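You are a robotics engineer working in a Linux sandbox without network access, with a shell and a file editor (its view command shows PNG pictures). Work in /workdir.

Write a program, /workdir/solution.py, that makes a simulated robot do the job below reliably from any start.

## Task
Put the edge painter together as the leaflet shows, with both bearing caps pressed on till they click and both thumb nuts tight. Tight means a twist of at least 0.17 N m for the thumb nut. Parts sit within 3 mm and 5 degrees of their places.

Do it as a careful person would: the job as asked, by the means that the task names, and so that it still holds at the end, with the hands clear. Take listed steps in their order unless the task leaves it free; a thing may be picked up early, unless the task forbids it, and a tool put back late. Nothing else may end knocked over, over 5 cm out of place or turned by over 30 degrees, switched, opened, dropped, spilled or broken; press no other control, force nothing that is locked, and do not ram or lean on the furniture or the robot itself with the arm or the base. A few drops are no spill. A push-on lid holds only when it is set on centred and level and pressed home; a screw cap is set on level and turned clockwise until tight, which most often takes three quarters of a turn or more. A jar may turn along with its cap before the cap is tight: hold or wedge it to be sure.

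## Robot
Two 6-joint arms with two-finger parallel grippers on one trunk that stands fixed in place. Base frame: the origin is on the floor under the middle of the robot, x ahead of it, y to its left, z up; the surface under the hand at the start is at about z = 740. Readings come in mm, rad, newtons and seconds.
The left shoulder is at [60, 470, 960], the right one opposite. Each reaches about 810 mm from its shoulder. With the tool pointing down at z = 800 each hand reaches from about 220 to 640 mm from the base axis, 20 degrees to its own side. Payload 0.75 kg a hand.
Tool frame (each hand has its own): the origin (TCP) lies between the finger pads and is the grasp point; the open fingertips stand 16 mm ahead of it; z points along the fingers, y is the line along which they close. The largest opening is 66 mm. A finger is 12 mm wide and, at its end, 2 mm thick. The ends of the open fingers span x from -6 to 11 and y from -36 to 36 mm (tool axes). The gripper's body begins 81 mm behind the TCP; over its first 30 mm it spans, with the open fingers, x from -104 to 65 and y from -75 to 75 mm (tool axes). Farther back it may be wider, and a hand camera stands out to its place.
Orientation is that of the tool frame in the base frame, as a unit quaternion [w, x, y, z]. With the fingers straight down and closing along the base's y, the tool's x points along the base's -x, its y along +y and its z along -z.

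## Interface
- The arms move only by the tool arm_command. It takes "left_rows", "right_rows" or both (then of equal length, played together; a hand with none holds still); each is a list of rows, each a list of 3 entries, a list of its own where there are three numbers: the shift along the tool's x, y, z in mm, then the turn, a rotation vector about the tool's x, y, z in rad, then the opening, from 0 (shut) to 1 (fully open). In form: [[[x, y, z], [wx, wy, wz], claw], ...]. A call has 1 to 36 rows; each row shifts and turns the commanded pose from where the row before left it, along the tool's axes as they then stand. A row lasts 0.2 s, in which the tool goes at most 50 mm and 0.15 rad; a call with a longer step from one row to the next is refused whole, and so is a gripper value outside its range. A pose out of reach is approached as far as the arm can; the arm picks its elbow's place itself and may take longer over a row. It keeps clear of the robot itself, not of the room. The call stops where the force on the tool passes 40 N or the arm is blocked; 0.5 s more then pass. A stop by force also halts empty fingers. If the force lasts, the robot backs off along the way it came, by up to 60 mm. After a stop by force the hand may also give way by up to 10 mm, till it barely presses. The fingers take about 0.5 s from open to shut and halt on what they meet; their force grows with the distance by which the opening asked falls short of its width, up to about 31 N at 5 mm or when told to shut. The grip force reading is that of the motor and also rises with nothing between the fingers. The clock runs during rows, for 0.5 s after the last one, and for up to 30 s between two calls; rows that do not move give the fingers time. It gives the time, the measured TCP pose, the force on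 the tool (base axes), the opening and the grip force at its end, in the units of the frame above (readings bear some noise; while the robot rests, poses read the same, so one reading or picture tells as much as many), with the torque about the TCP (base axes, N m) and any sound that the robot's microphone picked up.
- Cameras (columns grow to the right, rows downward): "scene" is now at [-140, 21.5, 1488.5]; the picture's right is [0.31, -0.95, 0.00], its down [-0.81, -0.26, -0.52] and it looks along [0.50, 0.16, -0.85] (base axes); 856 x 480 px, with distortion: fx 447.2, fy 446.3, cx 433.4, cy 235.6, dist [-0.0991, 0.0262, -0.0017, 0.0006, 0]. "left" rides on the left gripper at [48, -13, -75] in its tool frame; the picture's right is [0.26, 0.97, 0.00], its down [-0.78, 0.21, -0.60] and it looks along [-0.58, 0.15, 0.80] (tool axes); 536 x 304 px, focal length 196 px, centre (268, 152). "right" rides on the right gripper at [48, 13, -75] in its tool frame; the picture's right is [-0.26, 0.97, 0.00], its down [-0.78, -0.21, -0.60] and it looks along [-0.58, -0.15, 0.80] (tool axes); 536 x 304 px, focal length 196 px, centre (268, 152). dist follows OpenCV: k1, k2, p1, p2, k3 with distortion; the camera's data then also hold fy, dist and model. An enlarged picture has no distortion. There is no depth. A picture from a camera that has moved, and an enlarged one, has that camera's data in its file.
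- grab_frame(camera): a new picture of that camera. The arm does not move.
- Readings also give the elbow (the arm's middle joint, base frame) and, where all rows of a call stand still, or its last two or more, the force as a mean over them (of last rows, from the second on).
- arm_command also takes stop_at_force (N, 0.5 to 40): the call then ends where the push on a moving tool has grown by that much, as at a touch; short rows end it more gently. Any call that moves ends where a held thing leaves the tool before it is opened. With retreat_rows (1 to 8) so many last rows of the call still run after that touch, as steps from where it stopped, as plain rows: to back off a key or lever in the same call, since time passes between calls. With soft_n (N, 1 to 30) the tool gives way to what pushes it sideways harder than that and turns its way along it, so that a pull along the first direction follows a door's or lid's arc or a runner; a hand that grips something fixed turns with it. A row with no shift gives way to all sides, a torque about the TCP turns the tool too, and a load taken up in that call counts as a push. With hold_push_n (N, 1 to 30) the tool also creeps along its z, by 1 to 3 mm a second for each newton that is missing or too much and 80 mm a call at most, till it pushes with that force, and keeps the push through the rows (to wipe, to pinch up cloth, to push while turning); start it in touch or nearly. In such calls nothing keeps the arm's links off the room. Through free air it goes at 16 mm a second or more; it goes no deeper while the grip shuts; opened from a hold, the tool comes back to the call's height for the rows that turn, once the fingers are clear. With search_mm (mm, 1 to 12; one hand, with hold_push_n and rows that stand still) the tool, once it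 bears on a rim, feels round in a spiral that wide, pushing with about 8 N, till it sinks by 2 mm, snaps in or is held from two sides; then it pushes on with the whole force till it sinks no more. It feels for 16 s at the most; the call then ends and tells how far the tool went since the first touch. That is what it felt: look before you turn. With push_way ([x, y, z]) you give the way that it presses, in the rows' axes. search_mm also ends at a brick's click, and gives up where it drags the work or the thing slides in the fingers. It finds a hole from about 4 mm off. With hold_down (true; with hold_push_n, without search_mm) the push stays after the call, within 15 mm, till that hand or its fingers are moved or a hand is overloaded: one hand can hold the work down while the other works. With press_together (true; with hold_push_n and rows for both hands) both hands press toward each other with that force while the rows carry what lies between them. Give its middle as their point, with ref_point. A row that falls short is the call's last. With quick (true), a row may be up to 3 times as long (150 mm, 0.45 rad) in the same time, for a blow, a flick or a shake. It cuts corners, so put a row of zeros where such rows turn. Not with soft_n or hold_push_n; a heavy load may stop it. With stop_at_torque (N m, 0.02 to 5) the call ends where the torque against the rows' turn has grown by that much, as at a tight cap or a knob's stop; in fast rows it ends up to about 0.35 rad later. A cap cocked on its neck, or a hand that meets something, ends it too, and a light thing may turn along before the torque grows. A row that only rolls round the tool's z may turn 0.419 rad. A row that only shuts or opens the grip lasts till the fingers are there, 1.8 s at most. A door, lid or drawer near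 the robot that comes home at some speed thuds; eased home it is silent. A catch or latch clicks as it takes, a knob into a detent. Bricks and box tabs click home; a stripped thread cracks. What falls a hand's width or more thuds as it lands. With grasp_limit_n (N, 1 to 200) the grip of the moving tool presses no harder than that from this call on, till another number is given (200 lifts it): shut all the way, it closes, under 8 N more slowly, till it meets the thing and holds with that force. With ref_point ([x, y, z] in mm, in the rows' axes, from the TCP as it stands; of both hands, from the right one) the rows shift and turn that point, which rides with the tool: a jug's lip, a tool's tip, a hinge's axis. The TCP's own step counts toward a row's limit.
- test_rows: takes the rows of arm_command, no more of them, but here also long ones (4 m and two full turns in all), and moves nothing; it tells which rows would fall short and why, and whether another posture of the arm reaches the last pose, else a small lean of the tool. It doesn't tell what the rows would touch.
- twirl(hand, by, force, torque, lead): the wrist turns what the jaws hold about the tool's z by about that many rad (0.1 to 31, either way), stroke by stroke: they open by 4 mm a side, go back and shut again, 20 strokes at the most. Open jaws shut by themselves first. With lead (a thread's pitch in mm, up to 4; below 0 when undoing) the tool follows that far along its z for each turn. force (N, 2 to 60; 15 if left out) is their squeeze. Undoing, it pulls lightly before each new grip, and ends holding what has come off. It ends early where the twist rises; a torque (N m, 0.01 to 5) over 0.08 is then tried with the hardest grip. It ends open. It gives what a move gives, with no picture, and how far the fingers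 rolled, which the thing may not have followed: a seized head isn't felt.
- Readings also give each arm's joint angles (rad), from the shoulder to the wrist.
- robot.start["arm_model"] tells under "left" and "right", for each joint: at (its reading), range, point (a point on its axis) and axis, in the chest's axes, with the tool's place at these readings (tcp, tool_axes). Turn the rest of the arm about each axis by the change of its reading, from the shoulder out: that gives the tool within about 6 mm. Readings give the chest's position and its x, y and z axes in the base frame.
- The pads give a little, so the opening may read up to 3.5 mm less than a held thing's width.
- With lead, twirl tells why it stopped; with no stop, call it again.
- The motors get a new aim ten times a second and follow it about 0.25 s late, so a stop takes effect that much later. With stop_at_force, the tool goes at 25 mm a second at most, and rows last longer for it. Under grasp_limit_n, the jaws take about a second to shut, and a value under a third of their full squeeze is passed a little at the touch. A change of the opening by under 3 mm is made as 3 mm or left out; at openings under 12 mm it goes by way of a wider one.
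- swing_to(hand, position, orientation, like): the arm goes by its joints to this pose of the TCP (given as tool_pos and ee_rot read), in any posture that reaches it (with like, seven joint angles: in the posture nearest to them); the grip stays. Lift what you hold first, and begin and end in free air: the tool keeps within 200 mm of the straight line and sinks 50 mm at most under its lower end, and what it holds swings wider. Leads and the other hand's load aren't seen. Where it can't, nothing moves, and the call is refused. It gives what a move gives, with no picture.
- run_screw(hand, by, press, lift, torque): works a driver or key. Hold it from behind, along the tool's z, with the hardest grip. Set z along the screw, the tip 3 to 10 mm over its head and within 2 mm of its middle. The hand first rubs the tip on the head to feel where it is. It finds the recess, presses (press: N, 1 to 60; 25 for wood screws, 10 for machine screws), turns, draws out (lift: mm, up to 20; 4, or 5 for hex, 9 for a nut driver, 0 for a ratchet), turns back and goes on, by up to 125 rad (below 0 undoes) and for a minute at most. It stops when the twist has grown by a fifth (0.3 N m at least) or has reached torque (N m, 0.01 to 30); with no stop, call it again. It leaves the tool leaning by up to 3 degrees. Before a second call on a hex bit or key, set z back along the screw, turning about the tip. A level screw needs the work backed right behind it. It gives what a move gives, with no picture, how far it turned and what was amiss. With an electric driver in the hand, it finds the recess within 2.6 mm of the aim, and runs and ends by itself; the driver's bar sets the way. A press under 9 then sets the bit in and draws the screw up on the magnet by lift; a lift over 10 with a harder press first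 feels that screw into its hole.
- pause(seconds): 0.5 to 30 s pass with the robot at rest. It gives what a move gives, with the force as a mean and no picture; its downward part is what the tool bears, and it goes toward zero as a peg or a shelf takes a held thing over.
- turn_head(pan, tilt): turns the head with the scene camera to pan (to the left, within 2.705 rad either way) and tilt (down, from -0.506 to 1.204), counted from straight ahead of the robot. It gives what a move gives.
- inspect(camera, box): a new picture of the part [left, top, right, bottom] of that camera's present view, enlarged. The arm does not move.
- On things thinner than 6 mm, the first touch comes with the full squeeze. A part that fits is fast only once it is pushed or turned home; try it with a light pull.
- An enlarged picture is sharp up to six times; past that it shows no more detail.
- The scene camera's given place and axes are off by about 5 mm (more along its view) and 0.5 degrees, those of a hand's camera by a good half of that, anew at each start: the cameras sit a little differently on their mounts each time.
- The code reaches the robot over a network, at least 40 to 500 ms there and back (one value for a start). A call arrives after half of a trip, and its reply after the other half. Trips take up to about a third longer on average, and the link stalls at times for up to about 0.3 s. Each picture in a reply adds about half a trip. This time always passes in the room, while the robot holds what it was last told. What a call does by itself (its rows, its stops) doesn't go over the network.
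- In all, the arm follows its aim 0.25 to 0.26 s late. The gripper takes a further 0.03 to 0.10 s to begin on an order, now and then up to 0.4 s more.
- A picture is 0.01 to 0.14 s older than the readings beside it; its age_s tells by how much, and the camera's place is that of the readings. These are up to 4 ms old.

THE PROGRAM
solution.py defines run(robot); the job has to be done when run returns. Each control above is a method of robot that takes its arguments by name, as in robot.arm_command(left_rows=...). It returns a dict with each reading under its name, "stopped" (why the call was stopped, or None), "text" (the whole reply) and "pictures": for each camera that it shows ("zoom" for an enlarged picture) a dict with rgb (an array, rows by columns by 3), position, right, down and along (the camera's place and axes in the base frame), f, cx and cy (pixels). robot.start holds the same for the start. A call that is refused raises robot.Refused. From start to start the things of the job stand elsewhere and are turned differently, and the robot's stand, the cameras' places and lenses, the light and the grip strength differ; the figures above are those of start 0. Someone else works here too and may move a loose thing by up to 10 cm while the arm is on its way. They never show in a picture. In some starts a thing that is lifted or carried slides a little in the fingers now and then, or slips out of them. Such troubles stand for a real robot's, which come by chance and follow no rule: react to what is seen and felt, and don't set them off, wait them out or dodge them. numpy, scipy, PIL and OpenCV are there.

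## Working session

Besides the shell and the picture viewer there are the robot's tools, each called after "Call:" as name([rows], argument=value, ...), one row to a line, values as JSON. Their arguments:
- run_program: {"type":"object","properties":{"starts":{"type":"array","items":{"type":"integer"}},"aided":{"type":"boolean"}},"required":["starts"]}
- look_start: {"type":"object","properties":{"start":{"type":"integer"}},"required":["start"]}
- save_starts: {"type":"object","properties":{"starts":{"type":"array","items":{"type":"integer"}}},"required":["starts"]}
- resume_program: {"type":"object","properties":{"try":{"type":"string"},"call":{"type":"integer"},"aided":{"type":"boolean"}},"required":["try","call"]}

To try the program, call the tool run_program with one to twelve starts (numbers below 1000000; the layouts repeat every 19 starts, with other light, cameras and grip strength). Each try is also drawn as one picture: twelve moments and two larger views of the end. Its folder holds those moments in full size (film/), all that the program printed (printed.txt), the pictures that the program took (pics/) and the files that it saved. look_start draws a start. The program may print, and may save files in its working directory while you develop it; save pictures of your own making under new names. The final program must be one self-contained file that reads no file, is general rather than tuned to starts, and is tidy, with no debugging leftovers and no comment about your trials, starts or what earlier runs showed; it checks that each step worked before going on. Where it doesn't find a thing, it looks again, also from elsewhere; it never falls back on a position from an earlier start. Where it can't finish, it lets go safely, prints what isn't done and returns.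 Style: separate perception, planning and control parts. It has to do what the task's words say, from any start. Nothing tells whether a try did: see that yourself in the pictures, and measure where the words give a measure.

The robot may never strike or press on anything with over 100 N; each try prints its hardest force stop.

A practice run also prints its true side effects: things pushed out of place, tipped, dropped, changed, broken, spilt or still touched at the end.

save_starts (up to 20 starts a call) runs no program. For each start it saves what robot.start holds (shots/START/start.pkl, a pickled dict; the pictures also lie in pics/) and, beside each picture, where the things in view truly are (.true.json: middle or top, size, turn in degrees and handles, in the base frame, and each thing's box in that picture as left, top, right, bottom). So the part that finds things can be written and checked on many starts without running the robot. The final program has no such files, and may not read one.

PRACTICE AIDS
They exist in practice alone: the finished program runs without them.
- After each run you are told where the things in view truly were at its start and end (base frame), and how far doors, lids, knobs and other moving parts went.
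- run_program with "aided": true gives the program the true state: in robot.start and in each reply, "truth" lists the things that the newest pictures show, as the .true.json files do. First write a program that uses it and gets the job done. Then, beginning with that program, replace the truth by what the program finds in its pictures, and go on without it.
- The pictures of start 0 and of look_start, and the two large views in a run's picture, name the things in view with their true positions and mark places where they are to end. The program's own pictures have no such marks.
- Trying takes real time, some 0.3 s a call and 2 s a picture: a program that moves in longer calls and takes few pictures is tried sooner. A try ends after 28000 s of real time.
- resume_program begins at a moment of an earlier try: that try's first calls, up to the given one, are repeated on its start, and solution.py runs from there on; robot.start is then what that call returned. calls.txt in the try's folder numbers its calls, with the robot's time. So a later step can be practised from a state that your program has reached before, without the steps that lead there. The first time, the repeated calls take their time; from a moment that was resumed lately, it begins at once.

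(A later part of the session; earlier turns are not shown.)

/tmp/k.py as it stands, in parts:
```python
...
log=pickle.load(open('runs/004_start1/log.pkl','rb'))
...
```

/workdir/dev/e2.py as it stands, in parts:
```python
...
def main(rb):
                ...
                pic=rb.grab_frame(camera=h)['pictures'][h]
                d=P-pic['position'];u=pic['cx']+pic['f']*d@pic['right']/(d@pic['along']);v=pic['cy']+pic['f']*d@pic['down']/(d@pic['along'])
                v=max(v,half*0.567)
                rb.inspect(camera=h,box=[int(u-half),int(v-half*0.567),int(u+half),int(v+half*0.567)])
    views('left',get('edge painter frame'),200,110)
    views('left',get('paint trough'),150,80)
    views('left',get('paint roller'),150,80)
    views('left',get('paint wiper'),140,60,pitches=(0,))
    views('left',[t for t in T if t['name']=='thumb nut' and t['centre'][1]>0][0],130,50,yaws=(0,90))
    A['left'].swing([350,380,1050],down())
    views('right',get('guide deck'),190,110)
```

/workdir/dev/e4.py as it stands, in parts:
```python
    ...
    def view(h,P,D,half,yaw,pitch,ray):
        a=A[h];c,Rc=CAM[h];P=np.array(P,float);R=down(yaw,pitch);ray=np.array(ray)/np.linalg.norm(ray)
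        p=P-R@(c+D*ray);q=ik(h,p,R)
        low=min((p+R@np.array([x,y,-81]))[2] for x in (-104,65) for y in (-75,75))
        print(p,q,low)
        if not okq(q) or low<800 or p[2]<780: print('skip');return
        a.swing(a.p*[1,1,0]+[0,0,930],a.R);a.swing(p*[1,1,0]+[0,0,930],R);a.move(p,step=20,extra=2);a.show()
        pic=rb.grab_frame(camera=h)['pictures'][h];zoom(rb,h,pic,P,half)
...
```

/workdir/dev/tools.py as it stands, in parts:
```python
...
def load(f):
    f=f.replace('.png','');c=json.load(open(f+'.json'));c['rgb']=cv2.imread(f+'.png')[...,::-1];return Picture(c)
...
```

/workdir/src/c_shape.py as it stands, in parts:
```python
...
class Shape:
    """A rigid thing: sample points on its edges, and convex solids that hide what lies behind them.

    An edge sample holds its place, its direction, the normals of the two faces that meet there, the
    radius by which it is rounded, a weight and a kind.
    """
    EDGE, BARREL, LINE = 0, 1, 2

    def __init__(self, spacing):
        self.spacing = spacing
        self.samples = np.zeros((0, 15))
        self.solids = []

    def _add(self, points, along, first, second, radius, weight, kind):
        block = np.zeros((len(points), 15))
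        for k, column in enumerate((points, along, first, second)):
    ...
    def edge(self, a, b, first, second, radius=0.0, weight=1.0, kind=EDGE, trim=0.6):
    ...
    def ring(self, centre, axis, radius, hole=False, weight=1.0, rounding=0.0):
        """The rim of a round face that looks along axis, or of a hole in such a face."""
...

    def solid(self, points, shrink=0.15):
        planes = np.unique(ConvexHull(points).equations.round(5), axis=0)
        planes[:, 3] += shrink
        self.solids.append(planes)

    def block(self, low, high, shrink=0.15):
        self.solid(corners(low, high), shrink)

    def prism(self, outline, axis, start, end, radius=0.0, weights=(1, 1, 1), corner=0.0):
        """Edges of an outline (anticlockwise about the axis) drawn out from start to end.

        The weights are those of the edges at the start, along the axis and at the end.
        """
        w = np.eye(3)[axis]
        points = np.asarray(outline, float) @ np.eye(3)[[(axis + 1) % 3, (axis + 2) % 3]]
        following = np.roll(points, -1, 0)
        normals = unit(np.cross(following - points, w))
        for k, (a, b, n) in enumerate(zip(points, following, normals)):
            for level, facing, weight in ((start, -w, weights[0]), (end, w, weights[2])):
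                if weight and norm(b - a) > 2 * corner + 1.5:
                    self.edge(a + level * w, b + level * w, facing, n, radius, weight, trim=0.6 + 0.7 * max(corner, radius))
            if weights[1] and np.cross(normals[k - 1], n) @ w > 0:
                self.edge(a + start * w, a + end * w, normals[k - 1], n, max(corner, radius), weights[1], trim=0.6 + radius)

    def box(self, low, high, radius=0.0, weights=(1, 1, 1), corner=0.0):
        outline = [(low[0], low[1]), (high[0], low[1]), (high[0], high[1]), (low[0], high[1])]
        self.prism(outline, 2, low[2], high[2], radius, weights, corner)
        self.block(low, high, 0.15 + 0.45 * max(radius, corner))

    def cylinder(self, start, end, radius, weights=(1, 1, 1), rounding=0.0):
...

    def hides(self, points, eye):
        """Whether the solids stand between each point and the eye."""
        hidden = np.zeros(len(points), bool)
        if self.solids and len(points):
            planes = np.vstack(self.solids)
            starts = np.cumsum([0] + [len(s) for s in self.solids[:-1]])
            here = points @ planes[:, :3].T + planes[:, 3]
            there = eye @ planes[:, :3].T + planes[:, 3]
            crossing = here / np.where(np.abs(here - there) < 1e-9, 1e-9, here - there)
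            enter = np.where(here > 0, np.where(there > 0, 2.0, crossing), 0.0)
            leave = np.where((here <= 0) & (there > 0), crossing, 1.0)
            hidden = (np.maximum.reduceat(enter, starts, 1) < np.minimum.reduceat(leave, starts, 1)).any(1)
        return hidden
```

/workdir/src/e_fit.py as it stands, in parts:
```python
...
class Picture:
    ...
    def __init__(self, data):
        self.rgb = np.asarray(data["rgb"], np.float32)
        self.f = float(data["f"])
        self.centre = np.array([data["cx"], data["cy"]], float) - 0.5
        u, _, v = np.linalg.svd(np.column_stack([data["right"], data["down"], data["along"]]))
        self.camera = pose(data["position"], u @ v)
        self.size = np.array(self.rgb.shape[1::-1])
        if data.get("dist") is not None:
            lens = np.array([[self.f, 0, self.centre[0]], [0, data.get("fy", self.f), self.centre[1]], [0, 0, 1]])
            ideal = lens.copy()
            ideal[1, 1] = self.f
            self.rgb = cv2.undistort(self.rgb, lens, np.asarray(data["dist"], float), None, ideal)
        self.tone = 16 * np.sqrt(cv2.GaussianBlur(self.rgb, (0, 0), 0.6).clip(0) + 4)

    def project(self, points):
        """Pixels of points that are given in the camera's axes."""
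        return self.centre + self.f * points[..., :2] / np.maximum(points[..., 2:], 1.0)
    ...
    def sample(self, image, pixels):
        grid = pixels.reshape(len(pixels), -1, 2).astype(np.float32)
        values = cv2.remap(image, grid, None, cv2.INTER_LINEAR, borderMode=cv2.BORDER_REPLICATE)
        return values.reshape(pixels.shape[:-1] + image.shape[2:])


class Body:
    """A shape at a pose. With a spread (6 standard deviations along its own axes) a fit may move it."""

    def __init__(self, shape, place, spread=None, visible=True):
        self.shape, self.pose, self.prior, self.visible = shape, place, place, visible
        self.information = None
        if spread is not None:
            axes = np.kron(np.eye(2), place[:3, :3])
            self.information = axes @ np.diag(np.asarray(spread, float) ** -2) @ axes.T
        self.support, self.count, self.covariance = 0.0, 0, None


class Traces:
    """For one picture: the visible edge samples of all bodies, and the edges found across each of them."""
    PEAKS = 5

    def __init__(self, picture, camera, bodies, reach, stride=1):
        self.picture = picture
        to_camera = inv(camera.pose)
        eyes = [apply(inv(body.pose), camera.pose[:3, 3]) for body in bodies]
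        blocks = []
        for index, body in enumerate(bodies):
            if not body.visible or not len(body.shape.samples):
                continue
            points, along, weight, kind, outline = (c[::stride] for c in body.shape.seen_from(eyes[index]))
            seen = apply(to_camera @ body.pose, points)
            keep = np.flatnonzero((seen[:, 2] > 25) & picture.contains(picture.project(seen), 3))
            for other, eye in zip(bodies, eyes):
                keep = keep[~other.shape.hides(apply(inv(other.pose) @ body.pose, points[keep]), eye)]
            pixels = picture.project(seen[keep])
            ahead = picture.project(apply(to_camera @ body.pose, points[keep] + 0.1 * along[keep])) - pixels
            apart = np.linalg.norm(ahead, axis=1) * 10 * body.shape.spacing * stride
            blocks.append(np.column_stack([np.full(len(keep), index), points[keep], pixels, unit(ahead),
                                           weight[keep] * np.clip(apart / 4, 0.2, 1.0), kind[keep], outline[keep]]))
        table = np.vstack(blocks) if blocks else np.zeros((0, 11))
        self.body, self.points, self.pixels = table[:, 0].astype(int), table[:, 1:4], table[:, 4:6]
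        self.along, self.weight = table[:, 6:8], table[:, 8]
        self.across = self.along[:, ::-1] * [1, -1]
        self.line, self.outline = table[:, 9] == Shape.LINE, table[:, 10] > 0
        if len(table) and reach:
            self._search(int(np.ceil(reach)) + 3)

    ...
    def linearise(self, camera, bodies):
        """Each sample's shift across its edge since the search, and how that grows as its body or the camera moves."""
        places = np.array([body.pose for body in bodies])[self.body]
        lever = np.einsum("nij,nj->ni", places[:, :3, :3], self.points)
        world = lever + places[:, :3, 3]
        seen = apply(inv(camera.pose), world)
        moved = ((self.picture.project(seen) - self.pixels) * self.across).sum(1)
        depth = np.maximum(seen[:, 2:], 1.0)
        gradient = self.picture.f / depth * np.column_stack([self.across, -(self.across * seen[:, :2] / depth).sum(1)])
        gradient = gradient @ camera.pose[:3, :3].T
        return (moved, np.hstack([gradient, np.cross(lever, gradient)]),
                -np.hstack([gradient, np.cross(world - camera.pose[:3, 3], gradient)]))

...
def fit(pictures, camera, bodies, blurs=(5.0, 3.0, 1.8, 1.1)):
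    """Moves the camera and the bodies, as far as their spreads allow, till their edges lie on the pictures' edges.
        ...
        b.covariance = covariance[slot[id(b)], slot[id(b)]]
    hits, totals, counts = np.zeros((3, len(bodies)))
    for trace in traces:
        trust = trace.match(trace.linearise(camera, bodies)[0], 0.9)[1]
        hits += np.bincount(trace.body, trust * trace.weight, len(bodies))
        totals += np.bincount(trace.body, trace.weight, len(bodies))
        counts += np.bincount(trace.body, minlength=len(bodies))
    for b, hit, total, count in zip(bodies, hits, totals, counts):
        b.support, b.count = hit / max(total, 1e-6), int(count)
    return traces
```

```bash
cd /workdir; mkdir -p old; cp src/*.py old/; cat > src/a_geom.py <<'EOF'
"""Assembles the edge painter with two soft arms that are guided by their hand cameras.

Lengths are in mm and angles in rad; a pose is a 4 x 4 matrix. The file has five parts: geometry,
models of the things, perception, planning and control; the job itself comes last.
"""
import itertools

import cv2
import numpy as np
from scipy.spatial import ConvexHull
from scipy.spatial.transform import Rotation

# ======================================================================== geometry

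DEG = np.pi / 180
EX, EY, EZ = np.eye(3)


def rot(vector):
    """Rotation matrix of a rotation vector."""
    return cv2.Rodrigues(np.asarray(vector, float))[0]


def rotvec(matrix):
    return Rotation.from_matrix(matrix[:3, :3]).as_rotvec()


def pose(position=(0, 0, 0), rotation=None):
    result = np.eye(4)
    result[:3, 3] = position
    if rotation is not None:
        result[:3, :3] = rotation
    return result


def turn(axis, angle):
    return pose(rotation=rot(axis * angle))


def shift(x=0.0, y=0.0, z=0.0):
    return pose((x, y, z))


def inv(p):
    return pose(-p[:3, :3].T @ p[:3, 3], p[:3, :3].T)


def apply(p, points):
    """The points as seen from outside the pose, or from outside each of many poses."""
    return np.asarray(points, float) @ np.swapaxes(p[..., :3, :3], -1, -2) + (p[..., None, :3, 3] if p.ndim > 2 else p[:3, 3])


def nudged(p, step):
    """The pose shifted by step[:3] and turned about its own origin by step[3:], in outer axes."""
    return pose(p[:3, 3] + step[:3], rot(step[3:]) @ p[:3, :3])


def offset(p, reference):
    """The step for which nudged(reference, step) is p."""
    return np.r_[p[:3, 3] - reference[:3, 3], rotvec(p[:3, :3] @ reference[:3, :3].T)]


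def spread(shifts, degrees, axes=np.eye(4)):
    """Covariance of a step, from its standard deviations along and about the axes of a pose."""
    both = np.kron(np.eye(2), axes[:3, :3])
    return both @ np.diag(np.r_[shifts * np.ones(3), degrees * np.full(3, DEG)] ** 2) @ both.T


def unit(v):
    return v / np.maximum(np.linalg.norm(v, axis=-1, keepdims=True), 1e-9)


def norm(v):
    return float(np.linalg.norm(v))


def heading(v):
    return float(np.arctan2(v[1], v[0]))


def angle_between(a, b):
    return float(np.arccos(np.clip(unit(a) @ unit(b), -1, 1)))


def corners(low, high):
    return np.array(list(itertools.product(*zip(low, high))), float)
EOF
cat > src/b_kin.py <<'EOF'


class Linkage:
    """Kinematics of one arm. Its joints: base yaw, shoulder, elbow, forearm roll, wrist pitch, tool roll."""
    UPPER, CRANK, FORE, HAND = np.hypot(300, 60), np.arctan2(60, 300), 300.0, 200.0
    LOW = np.array([-2.9, -1.7, 0.5, -1.9, 0.2, -2.98])
    HIGH = np.array([2.9, 1.17, 2.9, 1.9, 2.13, 2.98])

    def __init__(self, hand):
        self.side = 1.0 if hand == "left" else -1.0
        self.shoulder = np.array([60.0, 470.0 * self.side, 960.0])

    def _frames(self, q):
        """A point on each joint's axis, the axes, and the pose of the tool."""
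        base = rot(-self.side * q[0] * EZ)
        fore = base @ rot((q[1] + q[2]) * EY)
        rolled = fore @ rot(-self.side * q[3] * EZ)
        tool = rolled @ rot(q[4] * EY) @ rot(-self.side * q[5] * EZ)
        elbow = self.shoulder + self.UPPER * (base @ rot((q[1] + self.CRANK) * EY))[:, 2]
        wrist = elbow + self.FORE * fore[:, 2]
        points = np.array([self.shoulder, self.shoulder, elbow, wrist, wrist, wrist])
        axes = np.array([-self.side * EZ, base[:, 1], base[:, 1], -self.side * fore[:, 2], rolled[:, 1], -self.side * tool[:, 2]])
        return points, axes, pose(wrist + self.HAND * tool[:, 2], tool)

    def tool(self, q):
        return self._frames(q)[2]

    def jacobian(self, q):
        points, axes, tool = self._frames(q)
        return np.hstack([np.cross(axes, tool[:3, 3] - points), axes]).T

    def loads(self, q):
        """Roughly the torque (N m) that gravity puts on each joint."""
        points, axes, tool = self._frames(q)
        middles = (points[1:4] + np.vstack([points[2:4], tool[:3, 3]])) / 2
        torques = np.zeros(6)
        for weight, middle, carriers in zip((7.8, 7.8, 8.8), middles, (2, 3, 5)):
            lever = middle - points
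            torques[:carriers] += 1e-3 * weight * (axes[:, 1] * lever[:, 0] - axes[:, 0] * lever[:, 1])[:carriers]
        return torques

    def joints(self, tools):
        """The joint angles for one or many poses of the tool, with the elbow up; NaN where the arm is too short."""
        x, y, z = np.moveaxis(tools[..., :3, 3] - self.HAND * tools[..., :3, 2] - self.shoulder, -1, 0)
        span, yaw, slope = np.sqrt(x * x + y * y + z * z), np.arctan2(y, x), np.arctan2(np.hypot(x, y), z)
        with np.errstate(invalid="ignore"):
            upper = slope - np.arccos((self.UPPER ** 2 + span ** 2 - self.FORE ** 2) / (2 * self.UPPER * span))
            fore = slope + np.arccos((self.FORE ** 2 + span ** 2 - self.UPPER ** 2) / (2 * self.FORE * span))
        cy, sy, cf, sf = np.cos(yaw), np.sin(yaw), np.cos(fore), np.sin(fore)
        axes = np.array([[cy * cf, sy * cf, -sf], [-sy, cy, 0 * cy], [cy * sf, sy * sf, cf]])
        m = np.moveaxis(axes, (0, 1), (-2, -1)) @ tools[..., :3, :3]
        return np.stack([-self.side * yaw, upper - self.CRANK, fore - upper + self.CRANK,
                         -self.side * np.arctan2(m[..., 1, 2], m[..., 0, 2]), np.arccos(m[..., 2, 2].clip(-1, 1)),
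                         -self.side * np.arctan2(m[..., 2, 1], -m[..., 2, 0])], -1)

    def allows(self, q, margin=0.0):
        return ((q > self.LOW + margin) & (q < self.HIGH - margin)).all(-1)
EOF
python3 - <<'EOF'
s=open('/workdir/src/c_shape.py').read()
s=s.replace('''    """A rigid thing: sample points on its edges, and convex solids that hide what lies behind them.
''','''    """A rigid thing: sample points on its edges, and convex solids that block the view and the way.
''')
s=s.replace('''        self.solids = []

''','''        self.solids = []
        self.skin = np.zeros((0, 3))

''',1)
s=s.replace('''    def solid(self, points, shrink=0.15):
        planes = np.unique(ConvexHull(points).equations.round(5), axis=0)
        planes[:, 3] += shrink
        self.solids.append(planes)
''','''    def solid(self, points, shrink=0.15):
        """The hull of the points. It hides things only where they lie deeper behind it than shrink."""
        hull = ConvexHull(points)
        planes = np.unique(hull.equations.round(5), axis=0)
        self.solids.append(np.column_stack([planes, planes[:, 3] + shrink]))
        pairs = {tuple(sorted(np.delete(face, k))) for face, near, plane in zip(hull.simplices, hull.neighbors, hull.equations)
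                 for k in range(3) if not np.allclose(plane, hull.equations[near[k]], atol=1e-4)}
        lines = [np.linspace(a, b, min(2 + int(norm(b - a) / 5), 14)) for a, b in hull.points[sorted(pairs)]]
        self.skin = np.unique(np.vstack([self.skin] + lines).round(2), axis=0)

    def join(self, other, place, edges=True):
        """Takes in another shape that stands at a pose."""
        r, t = place[:3, :3], place[:3, 3]
        if edges:
            s = other.samples
            self.samples = np.vstack([self.samples, np.hstack([apply(place, s[:, :3]), s[:, 3:6] @ r.T, s[:, 6:9] @ r.T,
                                                               s[:, 9:12] @ r.T, s[:, 12:]])])
        for planes in other.solids:
            normals = planes[:, :3] @ r.T
            self.solids.append(np.hstack([normals, planes[:, 3:] - (normals @ t)[:, None]]))
        self.skin = np.vstack([self.skin, apply(place, other.skin)])
        return self
''')
s=s.replace('''            planes = np.vstack(self.solids)
            starts = np.cumsum([0] + [len(s) for s in self.solids[:-1]])
            here = points @ planes[:, :3].T + planes[:, 3]
            there = eye @ planes[:, :3].T + planes[:, 3]
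''','''            planes, starts = self._planes()
            here = points @ planes[:, :3].T + planes[:, 4]
            there = eye @ planes[:, :3].T + planes[:, 4]
''')
s=s.replace('''    def hides(self, points, eye):''','''    def _planes(self):
        return np.vstack(self.solids), np.cumsum([0] + [len(s) for s in self.solids[:-1]])

    def distance(self, points):
        """How far the nearest of the points is from the solids at least; below zero if it lies inside."""
        outside = np.maximum(self.skin.min(0) - points, points - self.skin.max(0)).max(1)
        near = points[outside < 12]
        if not len(near):
            return outside.min()
        planes, starts = self._planes()
        return np.maximum.reduceat(near @ planes[:, :3].T + planes[:, 3], starts, 1).min()

    def clearance(self, other, place):
        """The room between this shape and another that stands at a pose."""
        return min(self.distance(apply(place, other.skin)), other.distance(apply(inv(place), self.skin)))

    def hides(self, points, eye):''')
open('/workdir/src/c_shape.py','w').write(s)
EOF
cat > src/d_parts.py <<'EOF'


def bearing_posts(shape, half, inner, outer, foot, top, slot):
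    """Two posts across the y axis, each with a slot for the roller's axle that ends at the height slot."""
    outline = [(foot, -half), (top, -half), (top, -3.5), (slot, -3.5), (slot, 3.5), (top, 3.5), (top, half), (foot, half)]
    for near, far in ((inner, outer), (-outer, -inner)):
        shape.prism(outline, 1, near, far, 0.5)
        shape.block((-half, near, 0), (half, far, slot), 0.4)
        for side in (1, -1):
            shape.block((3.5 * side, near, 0), (half * side, far, top), 0.4)


def frame_shape():
    shape = Shape(2.0)
    shape.box((-80, -42, 0), (80, 42, 12), 1.0, (0.6, 1, 1))
    bearing_posts(shape, 15, 18.5, 28.5, 12, 45.5, 35.5)
    for k in (1, -1):
        for x in (9, -9):
            shape.cylinder((x, 23.5 * k, 45.5), (x, 23.5 * k, 52), 1.5, (0, 0.4, 0.3), 1.0)
        shape.cylinder((62 * k, 28 * k, 12), (62 * k, 28 * k, 50), 8, (0.3, 1, 1.5))
        shape.cylinder((62 * k, 28 * k, 50), (62 * k, 28 * k, 65), 2.9, (0, 1, 0.5), 1.5)
        shape.box((31 * k - 2, -15, 12), (31 * k + 2, 15, 16), 0.3, (0.3, 0.5, 1))
    return shape


def trough_shape():
    shape = Shape(1.5)
    shape.prism([(-28, -18), (28, -18), (28, 18), (-28, 18)], 2, 0, 22, 1.0, corner=3)
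    shape.prism([(-25, -15), (-25, 15), (25, 15), (25, -15)], 2, 0, 22, 0.8, (0, 0, 1), 1.5)
    for k in (1, -1):
        shape.block((25 * k, -16, 0), (28 * k, 16, 22), 0.6)
        shape.block((-26, 15 * k, 0), (26, 18 * k, 22), 0.6)
    shape.block((-26, -16, 0), (26, 16, 3), 0.6)
    return shape


def wiper_shape():
    shape = Shape(1.0)
    shape.prism([(0, -8.5), (22, -8.5), (22, 8.5), (0, 8.5), (0, 2), (9, 2), (9, -2), (0, -2)], 1, -14.5, 14.5, 0.4)
    shape.block((-8.5, -14.5, 9), (8.5, 14.5, 22), 0.35)
    for k in (1, -1):
        shape.block((2 * k, -14.5, 0), (8.5 * k, 14.5, 22), 0.35)
    return shape


def roller_shape():
    shape = Shape(1.5)
    shape.cylinder((0, -12, 0), (0, 12, 0), 16.1, rounding=1.0)
    for k in (1, -1):
        shape.cylinder((0, 12 * k, 0), (0, 17.2 * k, 0), 4, (0.5, 1, 0.5), 0.5)
        shape.cylinder((0, 17.2 * k, 0), (0, 28 * k, 0), 2.95, (0, 1, 1), 0.3)
    return shape


def cradle_shape():
    shape = Shape(1.5)
    shape.box((-25, -30, 0), (25, 30, 4.7), 0.8, (0.6, 1, 1))
    bearing_posts(shape, 12, 20, 28.2, 4.7, 27.7, 21)
    return shape


def cap_shape():
    shape = Shape(0.8)
    shape.box((-15, -5, -6), (15, 5, 6), 0.3, corner=2)
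    for x in (9, -9):
        shape.ring(np.array([x, 0, -6]), -EZ, 2.4, True, 0.4)
    return shape


def deck_shape():
    shape = Shape(2.0)
    for k in (1, -1):
        outline = k * np.array([(30, -17, 0), (76.3, -17, 0), (76.3, 40.8, 0), (48, 40.8, 0), (48, 17, 0), (30, 17, 0)])
        for a, b in zip(outline, outline[1:]):
            out = unit(np.cross(b - a, EZ))
            shape.edge(a + 3 * EZ, b + 3 * EZ, EZ, out, trim=3)
            shape.edge(a, b, -EZ, out, weight=0.3, trim=3)
        shape.edge((14.2 * k, -13, 3), (14.2 * k, 13, 3), EZ, -k * EX)
        shape.ring(np.array([62 * k, 28 * k, 3]), EZ, 3.2, True, 1.5)
        shape.block((14.2 * k, -17, 0), (76.3 * k, 17, 3))
        shape.block((48 * k, 0, 0), (76.3 * k, 40.8 * k, 3))
        shape.box((-30, 15.35 * k - 1.65, 0), (30, 15.35 * k + 1.65, 16.7), 0.4, (0.3, 1, 1))
    return shape


def nut_shape():
    shape = Shape(0.8)
    shape.cylinder((0, 0, -7), (0, 0, 7), 10.9, rounding=0.6)
    for k in (1, -1):
        shape.ring(7 * k * EZ, k * EZ, 3.3, True)
    return shape


def mat_shape():
    """The cutting mat of this workplace, about its middle, and the near parts of the two mats beside it."""
    shape = Shape(5.0)
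    for low, high, first in ((-240, 240, -180), (270, 750, 310), (-780, -300, -720)):
        shape.prism([(-200, low), (200, low), (200, high), (-200, high)], 2, -1, 0, weights=(0, 0, 1))
        for x in (-188, *range(-170, 140, 50)):
            shape.edge((x, low + 14, 0), (x, high - 14, 0), EZ, EZ, kind=Shape.LINE)
        for y in (low + 12, high - 12, *range(first, high - 15, 50)):
            shape.edge((-186, y, 0), (160, y, 0), EZ, EZ, kind=Shape.LINE)
    x, y = shape.samples[:, :2].T
    shape.samples = shape.samples[(x < 165) & (y > -345) & (y < 420)]
    return shape


class Gripper:
    """The hand, in the axes of its tool."""
    TIP, TIP_HALF_WIDTH, WIDEST = np.array([4.1, 0.0, 15.35]), 4.7, 66.0
    _shapes = {}

    @classmethod
    def shape(cls, gap):
        gap = round(gap * 5) / 5
        if gap not in cls._shapes:
            shape = cls._shapes[gap] = Shape(1.5)
            for side in (1, -1):
                cls._add_finger(shape, side, gap)
            shape.block((-104, -75, -120), (65, 75, -81), 25)
            shape.block((-50, -50, -250), (50, 50, -120))
        return cls._shapes[gap]

    @staticmethod
    def _add_finger(shape, side, gap):
        def point(x, z, thickness=0.0):
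            return np.array([x, side * (gap / 2 - 0.2 + 0.098 * (15.35 - z) + thickness), z])

        front, back, heel = point(8.7, 15.35), point(-0.55, 15.35), point(-21.95, -45)
        outer, knuckle = point(8.7, 15.35, 3.5), point(19.7, -32.75, 15.7)
        for a, b, weight in ((front, back, 2), (back, heel, 1), (outer, outer + 0.6 * (knuckle - outer), 1),
                             (point(1.5, 2), point(10.3, -37.1), 0.5)):
            shape.edge(a, b, 0, 0, 0, weight, Shape.BARREL)
        shape.solid([front, back, outer, point(-0.55, 15.35, 2), point(-24.5, -53), point(-24.5, -53, 19), point(19.7, -32.75),
                     knuckle, point(17.6, -53), point(17.6, -53, 19)], -1.0)
        shape.block(point(9.6, -37, 0.5), point(25.6, -53, 20), -0.5)
        shape.block(point(-24, -50), point(20, -81, 19))


class Kind:
    """What is known of one kind of thing.

    rests: its poses on the table, the upright one first. twins: turns after which it looks the same.
    pinches: where it can be held: the way the fingers close, the width there, the point that they aim at, and
    how far past that point the tips may reach toward each side.
    """

    def __init__(self, name, shape, rests, twins, pinches=(), axle=None):
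        self.name, self.shape, self.twins, self.axle = name, shape, twins, axle
        self.rests = [shift(z=-apply(r, shape.skin)[:, 2].min()) @ r for r in rests]
        self.radius = np.linalg.norm(shape.skin[:, :2], axis=1).max()
        self.grips, self.widths = np.zeros((0, 4, 4)), np.zeros(0)
        for pinch in pinches:
            self._add_grips(*pinch)

    def _add_grips(self, close, width, point, reach):
        first = EZ if abs(close[2]) < 0.5 else EX
        sides = [rot(close * k * np.pi / 2) @ -first for k in range(4)]
        grips = []
        for step, flip in itertools.product(range(48), (1, -1)):
            ahead = rot(close * step * np.pi / 24) @ sides[0]
            axes = np.column_stack([np.cross(flip * close, ahead), flip * close, ahead])
            depth = reach if np.isscalar(reach) else min(
                (room - Gripper.TIP_HALF_WIDTH * abs(side @ axes[:, 0])) / (side @ ahead)
                for side, room in zip(sides, reach) if side @ ahead > 0.1)
            tip = Gripper.TIP * (0 if self.axle is EZ and step % 24 == 0 and first is EZ else 1, 1, 1)
            grips.append(pose(point + depth * ahead - axes @ tip, axes))
        self.grips, self.widths = np.concatenate([self.grips, grips]), np.r_[self.widths, np.full(len(grips), width)]


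UPRIGHT, ON_SIDE, ON_END, OVERTURNED = np.eye(4), turn(EX, np.pi / 2), turn(EY, np.pi / 2), turn(EX, np.pi)
HALF_TURNS = [np.eye(4), turn(EZ, np.pi)]
BOTH_ENDS = HALF_TURNS + [OVERTURNED, OVERTURNED @ HALF_TURNS[1]]
FRAME = Kind("frame", frame_shape(), [UPRIGHT], HALF_TURNS,
             [(EY, 57, (0, 0, 30), (6, 8, 6, 8))] + [(EX, 30, (0, y, 32), (6, 4, 6, 4)) for y in (23.5, -23.5)])
TROUGH = Kind("trough", trough_shape(), [UPRIGHT, ON_SIDE, OVERTURNED], HALF_TURNS,
              [(EX, 56, (0, 0, 12), (4, 10, 6, 10)), (EY, 36, (0, 0, 11), (6, 10, 6, 10))])
WIPER = Kind("wiper", wiper_shape(), [UPRIGHT, ON_END, ON_SIDE, OVERTURNED], HALF_TURNS,
             [(EX, 17, (0, 0, 13), (5, 9, 6, 9)), (EY, 29, (0, 0, 15), (4, 5, 4, 5))])
ROLLER = Kind("roller", roller_shape(), [UPRIGHT], HALF_TURNS, [(EY, 24, (0, 0, 0), -7.0), (EX, 32, (0, 0, 0), (6, 9, 6, 9))], EY)
CRADLE = Kind("cradle", cradle_shape(), [UPRIGHT], HALF_TURNS)
CAP = Kind("bearing cap", cap_shape(), [UPRIGHT, ON_SIDE, OVERTURNED], HALF_TURNS,
           [(EX, 30, (0, 0, 0), (3.5, 2.8, 3.5, 2.8)), (EY, 10, (0, 0, 0), (3.5, 10, 3.5, 10)), (EZ, 12, (0, 0, 0), (10, 2.8, 10, 2.8))])
DECK = Kind("deck", deck_shape(), [UPRIGHT], HALF_TURNS, [(EY, 34, (0, 0, 10), (0.5, 20, 4, 20))]
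            + [(EY, 34, (x, 0, 9), (6, 10, 4, 10)) for x in (20, -20)])
NUT = Kind("thumb nut", nut_shape(), [UPRIGHT, ON_SIDE], BOTH_ENDS, [(EY, 22, (0, 0, 0), (4, 7, 4, 7)), (EX, 22, (0, 0, 0), (4, 7, 4, 7))], EZ)
MAT = mat_shape()
EOF
```

```text
(no output)
```

```bash
cd /workdir; python3 - <<'EOF'
s=open('src/e_fit.py').read()
s=s.replace('''        self.tone = 16 * np.sqrt(cv2.GaussianBlur(self.rgb, (0, 0), 0.6).clip(0) + 4)
''','''        self.tone = 16 * np.sqrt(cv2.GaussianBlur(self.rgb, (0, 0), 0.6).clip(0) + 4)
        self.drift = np.eye(4)
        self._evidence = {}
''')
s=s.replace('''        return values.reshape(pixels.shape[:-1] + image.shape[2:])
''','''        return values.reshape(pixels.shape[:-1] + image.shape[2:])

    def evidence(self, reach):
        """For each of eight directions, a map of how clearly an edge of that direction runs within reach."""
        if reach not in self._evidence:
            right, down = (cv2.Sobel(self.tone, cv2.CV_32F, *d, scale=1 / 8) for d in ((1, 0), (0, 1)))
            slopes = [np.linalg.norm(np.cos(a) * down - np.sin(a) * right, axis=2) for a in np.arange(8) * np.pi / 8]
            disc = cv2.getStructuringElement(cv2.MORPH_ELLIPSE, (2 * (reach // 2) + 1,) * 2)
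            maps = []
            for k in range(8):
                edge = cv2.GaussianBlur(slopes[k] - 1.5 * slopes[k - 4], (0, 0), 0.8).clip(0)
                edge = cv2.GaussianBlur(cv2.dilate(edge ** 2 / (edge ** 2 + 2.5 ** 2), disc), (0, 0), 0.5 * reach)
                maps.append(edge - 0.6 * cv2.blur(edge, (8 * reach + 1,) * 2))
            self._evidence[reach] = np.pad(np.array(maps), ((0, 0), (1, 1), (1, 1)))
        return self._evidence[reach]

    def agreement(self, views, points, along, weight, reach):
        """How well edge samples agree with the picture when each of many poses carries them into the camera's axes."""
        maps, scores = self.evidence(reach), []
        points, along = points.astype(np.float32), along.astype(np.float32)
        for part in np.array_split(views.astype(np.float32), 1 + len(views) * len(points) // 200000):
            seen, way = part[:, :3, :3] @ points.T + part[:, :3, 3:], part[:, :3, :3] @ along.T
            flat = seen[:, :2] / np.maximum(seen[:, 2:], 1.0)
            way = way[:, :2] - flat * way[:, 2:]
            direction = np.rint(np.arctan2(way[:, 1], way[:, 0]) * (8 / np.pi)).astype(int) % 8
            column, row = ((self.f * flat[:, k] + (self.centre[k] + 1.5)).clip(0, self.size[k] + 1).astype(int) for k in (0, 1))
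            scores.append(maps[direction, row, column] @ weight)
        return np.concatenate(scores) / max(weight.sum(), 1e-6)
''')
a=s.index('class Body');b=s.index('class Traces')
s=s[:a]+'''class Body:
    """A shape at a pose. With a covariance a fit may move it; a body that is not shown only hides others."""

    def __init__(self, shape, place, covariance=None, shown=True):
        self.shape, self.pose, self.prior, self.shown = shape, place, place, shown
        self.covariance = covariance
        self.information = None if covariance is None else np.linalg.inv(covariance)
        self.support, self.count = 0.0, 0


'''+s[b:]
s=s.replace('''        to_camera = inv(camera.pose)
        eyes = [apply(inv(body.pose), camera.pose[:3, 3]) for body in bodies]
''','''        to_camera = inv(camera.pose @ picture.drift)
        blockers = bodies + [camera] * (camera.shape is not None)
        eyes = [inv(to_camera @ body.pose)[:3, 3] for body in blockers]
''')
s=s.replace("if not body.visible or","if not body.shown or").replace("for other, eye in zip(bodies, eyes):","for other, eye in zip(blockers, eyes):")
s=s.replace('''np.column_stack([np.full(len(keep), index), points[keep], pixels, unit(ahead),
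                                           weight[keep] * np.clip(apart / 4, 0.2, 1.0), kind[keep], outline[keep]]))
        table = np.vstack(blocks) if blocks else np.zeros((0, 11))''','''np.column_stack([np.full(len(keep), index), points[keep], pixels, unit(ahead),
                                           weight[keep] * np.clip(apart / 4, 0.2, 1.0), kind[keep], outline[keep], along[keep]]))
        table = np.vstack(blocks) if blocks else np.zeros((0, 14))''')
s=s.replace("self.line, self.outline = table[:, 9] == Shape.LINE, table[:, 10] > 0","self.line, self.outline, self.direction = table[:, 9] == Shape.LINE, table[:, 10] > 0, table[:, 11:]")
s=s.replace('''        seen = apply(inv(camera.pose), world)
''','''        view = camera.pose @ self.picture.drift
        seen = apply(inv(view), world)
''').replace("gradient = gradient @ camera.pose[:3, :3].T","gradient = gradient @ view[:3, :3].T")
s=s.replace('''        b.support, b.count = hit / max(total, 1e-6), int(count)
    return traces
''','''        b.support, b.count = hit / max(total, 1e-6), int(count)
    camera.support, camera.count = hits.sum() / max(totals.sum(), 1e-6), int(counts.sum())


def scattered(places, covariance, count, random):
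    """Poses drawn at random round the given ones."""
    steps = random.multivariate_normal(np.zeros(6), covariance, count * len(places))
    steps[::count] = 0
    result = np.repeat(places, count, 0)
    result[:, :3, :3] = Rotation.from_rotvec(steps[:, 3:]).as_matrix() @ result[:, :3, :3]
    result[:, :3, 3] += steps[:, :3]
    return result


def wide_fit(pictures, camera, bodies, mover, tries=3000):
    """A fit in which the mover, the camera or a body, may be far off. The first picture is searched for it."""
    random = np.random.default_rng(0)
    trace = Traces(pictures[0], camera, bodies, 0)
    own = np.flatnonzero([mover is camera or bodies[k] is mover for k in trace.body])
    if len(own) < 8:
        return fit(pictures, camera, bodies)
    own = own[::1 + len(own) // 400]
    places = np.array([body.pose if mover is camera else np.eye(4) for body in bodies])[trace.body[own]]
    points = np.einsum("nij,nj->ni", places[:, :3, :3], trace.points[own]) + places[:, :3, 3]
    along = np.einsum("nij,nj->ni", places[:, :3, :3], trace.direction[own])
    best = mover.pose[None]
    for scale, count, reach, keep in ((1.2, tries, 6, 24), (0.3, tries // 24, 4, 12), (0.12, tries // 24, 2, 4)):
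        guesses = scattered(best, scale ** 2 * mover.covariance, count, random)
        views = np.linalg.inv(guesses) if mover is camera else inv(camera.pose) @ guesses
        scores = pictures[0].agreement(views, points, along, trace.weight[own], reach)
        if len(best) > 1:
            champions = scores.reshape(-1, count).argmax(1) + count * np.arange(len(best))
            guesses, scores = guesses[champions], scores[champions]
        best = guesses[np.argsort(-scores)[:keep]]
    starts, results = [body.pose for body in bodies], []
    for guess in [mover.pose, *best]:
        for body, start in zip(bodies, starts):
            body.pose = start
        mover.pose = guess
        fit(pictures[:1], camera, bodies, (3.0, 1.8, 1.1))
        miss = offset(mover.pose, mover.prior)
        results.append((mover.support - 0.002 * miss @ mover.information @ miss, [b.pose for b in [camera] + bodies]))
    for body, place in zip([camera] + bodies, max(results, key=lambda result: result[0])[1]):
        body.pose = place
    fit(pictures, camera, bodies, (3.0, 1.8, 1.1))
''')
open('src/e_fit.py','w').write(s)
EOF
cat > src/f_world.py <<'EOF'


# ======================================================================== perception: what is where

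class Thing:
    """One part. It is loose on the table, in a hand, or seated on the frame at the pose seat."""
    FLAT = spread((1.0, 1.0, 0.1), (0.1, 0.1, 1.5))

    def __init__(self, kind):
        self.kind, self.pose, self.covariance = kind, None, None
        self.seat, self.holder, self.seen = None, None, False

    def put(self, place, covariance):
        self.pose, self.covariance = place, covariance

    @property
    def loose(self):
        return self.pose is not None and self.seat is None and self.holder is None


class World:
    """The workplace: the mat, the parts, and the room that they leave."""
    TABLE = 740.0

    def __init__(self):
        self.mat = None
        self.frame, self.trough, self.wiper, self.roller, self.cradle, self.deck = map(Thing, (FRAME, TROUGH, WIPER, ROLLER, CRADLE, DECK))
        self.caps, self.nuts = [Thing(CAP), Thing(CAP)], [Thing(NUT), Thing(NUT)]
        self.things = [self.frame, self.trough, self.wiper, self.deck, self.cradle, self.roller, *self.caps, *self.nuts]

    def assembly(self, without=None):
        """The frame with what is seated on it, as one shape."""
        shape = Shape(FRAME.shape.spacing).join(FRAME.shape, np.eye(4))
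        for thing in self.things:
            if thing.seat is not None and thing is not without:
                shape.join(thing.kind.shape, thing.seat)
        return shape

    def standing(self, without=None):
        """The things that stand on the table, each with its shape."""
        return [(thing, self.assembly(without) if thing is self.frame else thing.kind.shape)
                for thing in self.things if thing.loose and thing is not without]

    def room(self, points):
        """How far each point keeps from the table, the robot's base plate, the leaflets and the neighbours' work."""
        x, y, z = np.moveaxis(apply(inv(self.mat), points), -1, 0)
        plate = np.maximum(points[..., 0] - 195, points[..., 2] - 850)
        return np.minimum.reduce([z, plate, 0.8 * (170 + 0.72 * z - x), np.maximum(300 - y, z - 32), np.maximum(y + 350, z - 60)])

    def clearance(self, shape, place, standing):
        """The room that a shape at a pose has among the standing things."""
        return min([shape.clearance(other, inv(place) @ thing.pose) for thing, other in standing], default=np.inf)
EOF
cat > src/g_calib.py <<'EOF'


class Calibration:
    """A Kalman filter for where a tool truly is at given joint readings.

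    Its state: the joints' offsets, their bending under load, errors in the poses of the shoulder and of the
    fingers, and a rest that fades as the arm moves on.
    """
    OFFSETS, BENDING, SHOULDER, FINGERS, REST = slice(0, 6), slice(6, 12), slice(12, 18), slice(18, 24), slice(24, 30)
    REST_SPREAD = spread(0.6, 0.12)

    def __init__(self, linkage):
        self.linkage = linkage
        self.state = np.zeros(30)
        self.covariance = np.diag(np.r_[np.array([0.8, 0.8, 0.8, 2.5, 2.5, 2.5, 0.001, 0.08, 0.15, 0.5, 0.5, 0.001]) * DEG, np.zeros(18)] ** 2)
        for block, covariance in ((self.SHOULDER, spread(5, 0.3)), (self.FINGERS, spread(0.7, 0.2)), (self.REST, self.REST_SPREAD)):
            self.covariance[block, block] = covariance

    def _ends(self, state):
        shoulder = pose(self.linkage.shoulder)
        return nudged(shoulder, state[self.SHOULDER]) @ inv(shoulder), nudged(np.eye(4), state[self.FINGERS])

    def tool(self, q, state=None):
        state = self.state if state is None else state
        before, after = self._ends(state)
        bent = q + state[self.OFFSETS] + state[self.BENDING] * self.linkage.loads(q)
        return nudged(before @ self.linkage.tool(bent) @ after, state[self.REST])

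    def rough_joints(self, tools):
        before, after = self._ends(self.state)
        typical = self.state[self.OFFSETS] + self.state[self.BENDING] * np.array([0, 7, 3.3, 0, 0, 0])
        return self.linkage.joints(inv(before) @ tools @ inv(after)) - typical

    def joints(self, tool):
        """The readings at which the tool has this pose; NaN if it is out of reach."""
        before, after = self._ends(self.state)
        bent = self.linkage.joints(inv(before) @ nudged(tool, -self.state[self.REST]) @ inv(after))
        return bent - self.state[self.OFFSETS] - self.state[self.BENDING] * self.linkage.loads(np.nan_to_num(bent))

    def fade(self, travel):
        kept = np.exp(-travel / 0.5)
        self.state[self.REST] *= kept
        self.covariance[self.REST] *= kept
        self.covariance[:, self.REST] *= kept
        self.covariance[self.REST, self.REST] += (1 - kept ** 2) * self.REST_SPREAD

    def _slopes(self, q, mount):
        camera = self.tool(q) @ mount
        return np.column_stack([offset(self.tool(q, self.state + 1e-4 * step) @ mount, camera) * 1e4 for step in np.eye(30)])

    def camera(self, q, mount):
        """The pose of the hand's camera, and its covariance."""
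        slopes = self._slopes(q, mount)
        return self.tool(q) @ mount, slopes @ self.covariance @ slopes.T

    def learn(self, q, mount, camera):
        """Takes in the camera's fitted pose."""
        slopes = self._slopes(q, mount)
        expected = slopes @ self.covariance @ slopes.T
        gain = self.covariance @ slopes.T @ np.linalg.inv(expected)
        for _ in range(3):
            self.state += gain @ offset(camera.pose, self.tool(q) @ mount)
        self.covariance -= gain @ (expected - camera.covariance) @ gain.T
        self.covariance = (self.covariance + self.covariance.T) / 2
EOF
```

```text
(no output)
```

```bash
cd /workdir; cat runs/006_start1/pics/006_zoom.json; echo; cat runs/006_start1/pics/005_left.json; echo; python3 -c "
import cv2,pickle;print(cv2.imread('runs/006_start1/pics/006_zoom.png').shape)
L=pickle.load(open('runs/006_start1/log.pkl','rb'))
k=0
for n,name,a,r in L:
    if name in('inspect','grab_frame') and k<4: k+=1;print(name,a,r.keys(),r['pictures'],r['text'][:300])
print(L[1][3]['left_ee_rot'],L[1][3]['left_tool_pos'])
"
```

```text
{"position": [387.2, 118.6, 990.1], "right": [-0.2132, 0.9666, -0.1428], "down": [0.2993, 0.2037, 0.9321], "along": [0.93, 0.1559, -0.3327], "f": 582.3, "cx": 238.2, "cy": 244.3, "age_s": 0.017}
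{"position": [387.2, 118.5, 990.1], "right": [-0.2132, 0.9665, -0.1429], "down": [0.2993, 0.2038, 0.9321], "along": [0.93, 0.1559, -0.3327], "f": 195.6, "cx": 268.0, "cy": 152.0, "age_s": 0.041}
(304, 536, 3)
grab_frame {'camera': 'left'} dict_keys(['stopped', 'text', 'taken', 'truth', 'pictures']) {'left': {'position': array([387.2, 118.5, 990.1]), 'right': array([-0.2132,  0.9665, -0.1429]), 'down': array([0.2993, 0.2038, 0.9321]), 'along': array([ 0.93  ,  0.1559, -0.3327]), 'f': 195.6, 'cx': 268.0, 'cy': 152.0, 'age_s': 0.041}} taken
inspect {'camera': 'left', 'box': [188, 70, 368, 172]} dict_keys(['stopped', 'text', '2.98 times; it has an f, cx and cy of its own', 'truth', 'pictures']) {'zoom': {'position': array([387.2, 118.6, 990.1]), 'right': array([-0.2132,  0.9666, -0.1428]), 'down': array([0.2993, 0.2037, 0.9321]), 'along': array([ 0.93  ,  0.1559, -0.3327]), 'f': 582.3, 'cx': 238.2, 'cy': 244.3, 'age_s': 0.017}} 2.98 times; it has an f, cx and cy of its own
grab_frame {'camera': 'left'} dict_keys(['stopped', 'text', 'taken', 'truth', 'pictures']) {'left': {'position': array([386.6, 117.6, 987.7]), 'right': array([-0.214 ,  0.9671, -0.1378]), 'down': array([0.3011, 0.1995, 0.9325]), 'along': array([ 0.9292,  0.1581, -0.3338]), 'f': 195.6, 'cx': 268.0, 'cy': 152.0, 'age_s': 0.024}} taken
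inspect {'camera': 'left', 'box': [188, 70, 368, 172]} dict_keys(['stopped', 'text', '2.98 times; it has an f, cx and cy of its own', 'truth', 'pictures']) {'zoom': {'position': array([386.6, 117.6, 987.7]), 'right': array([-0.214 ,  0.9671, -0.1378]), 'down': array([0.3011, 0.1994, 0.9325]), 'along': array([ 0.9292,  0.1581, -0.3338]), 'f': 582.3, 'cx': 238.2, 'cy': 244.3, 'age_s': 0.02}} 2.98 times; it has an f, cx and cy of its own
[0.296, -0.002, 0.955, 0.002] [469.7, 131.8, 957.6]
```

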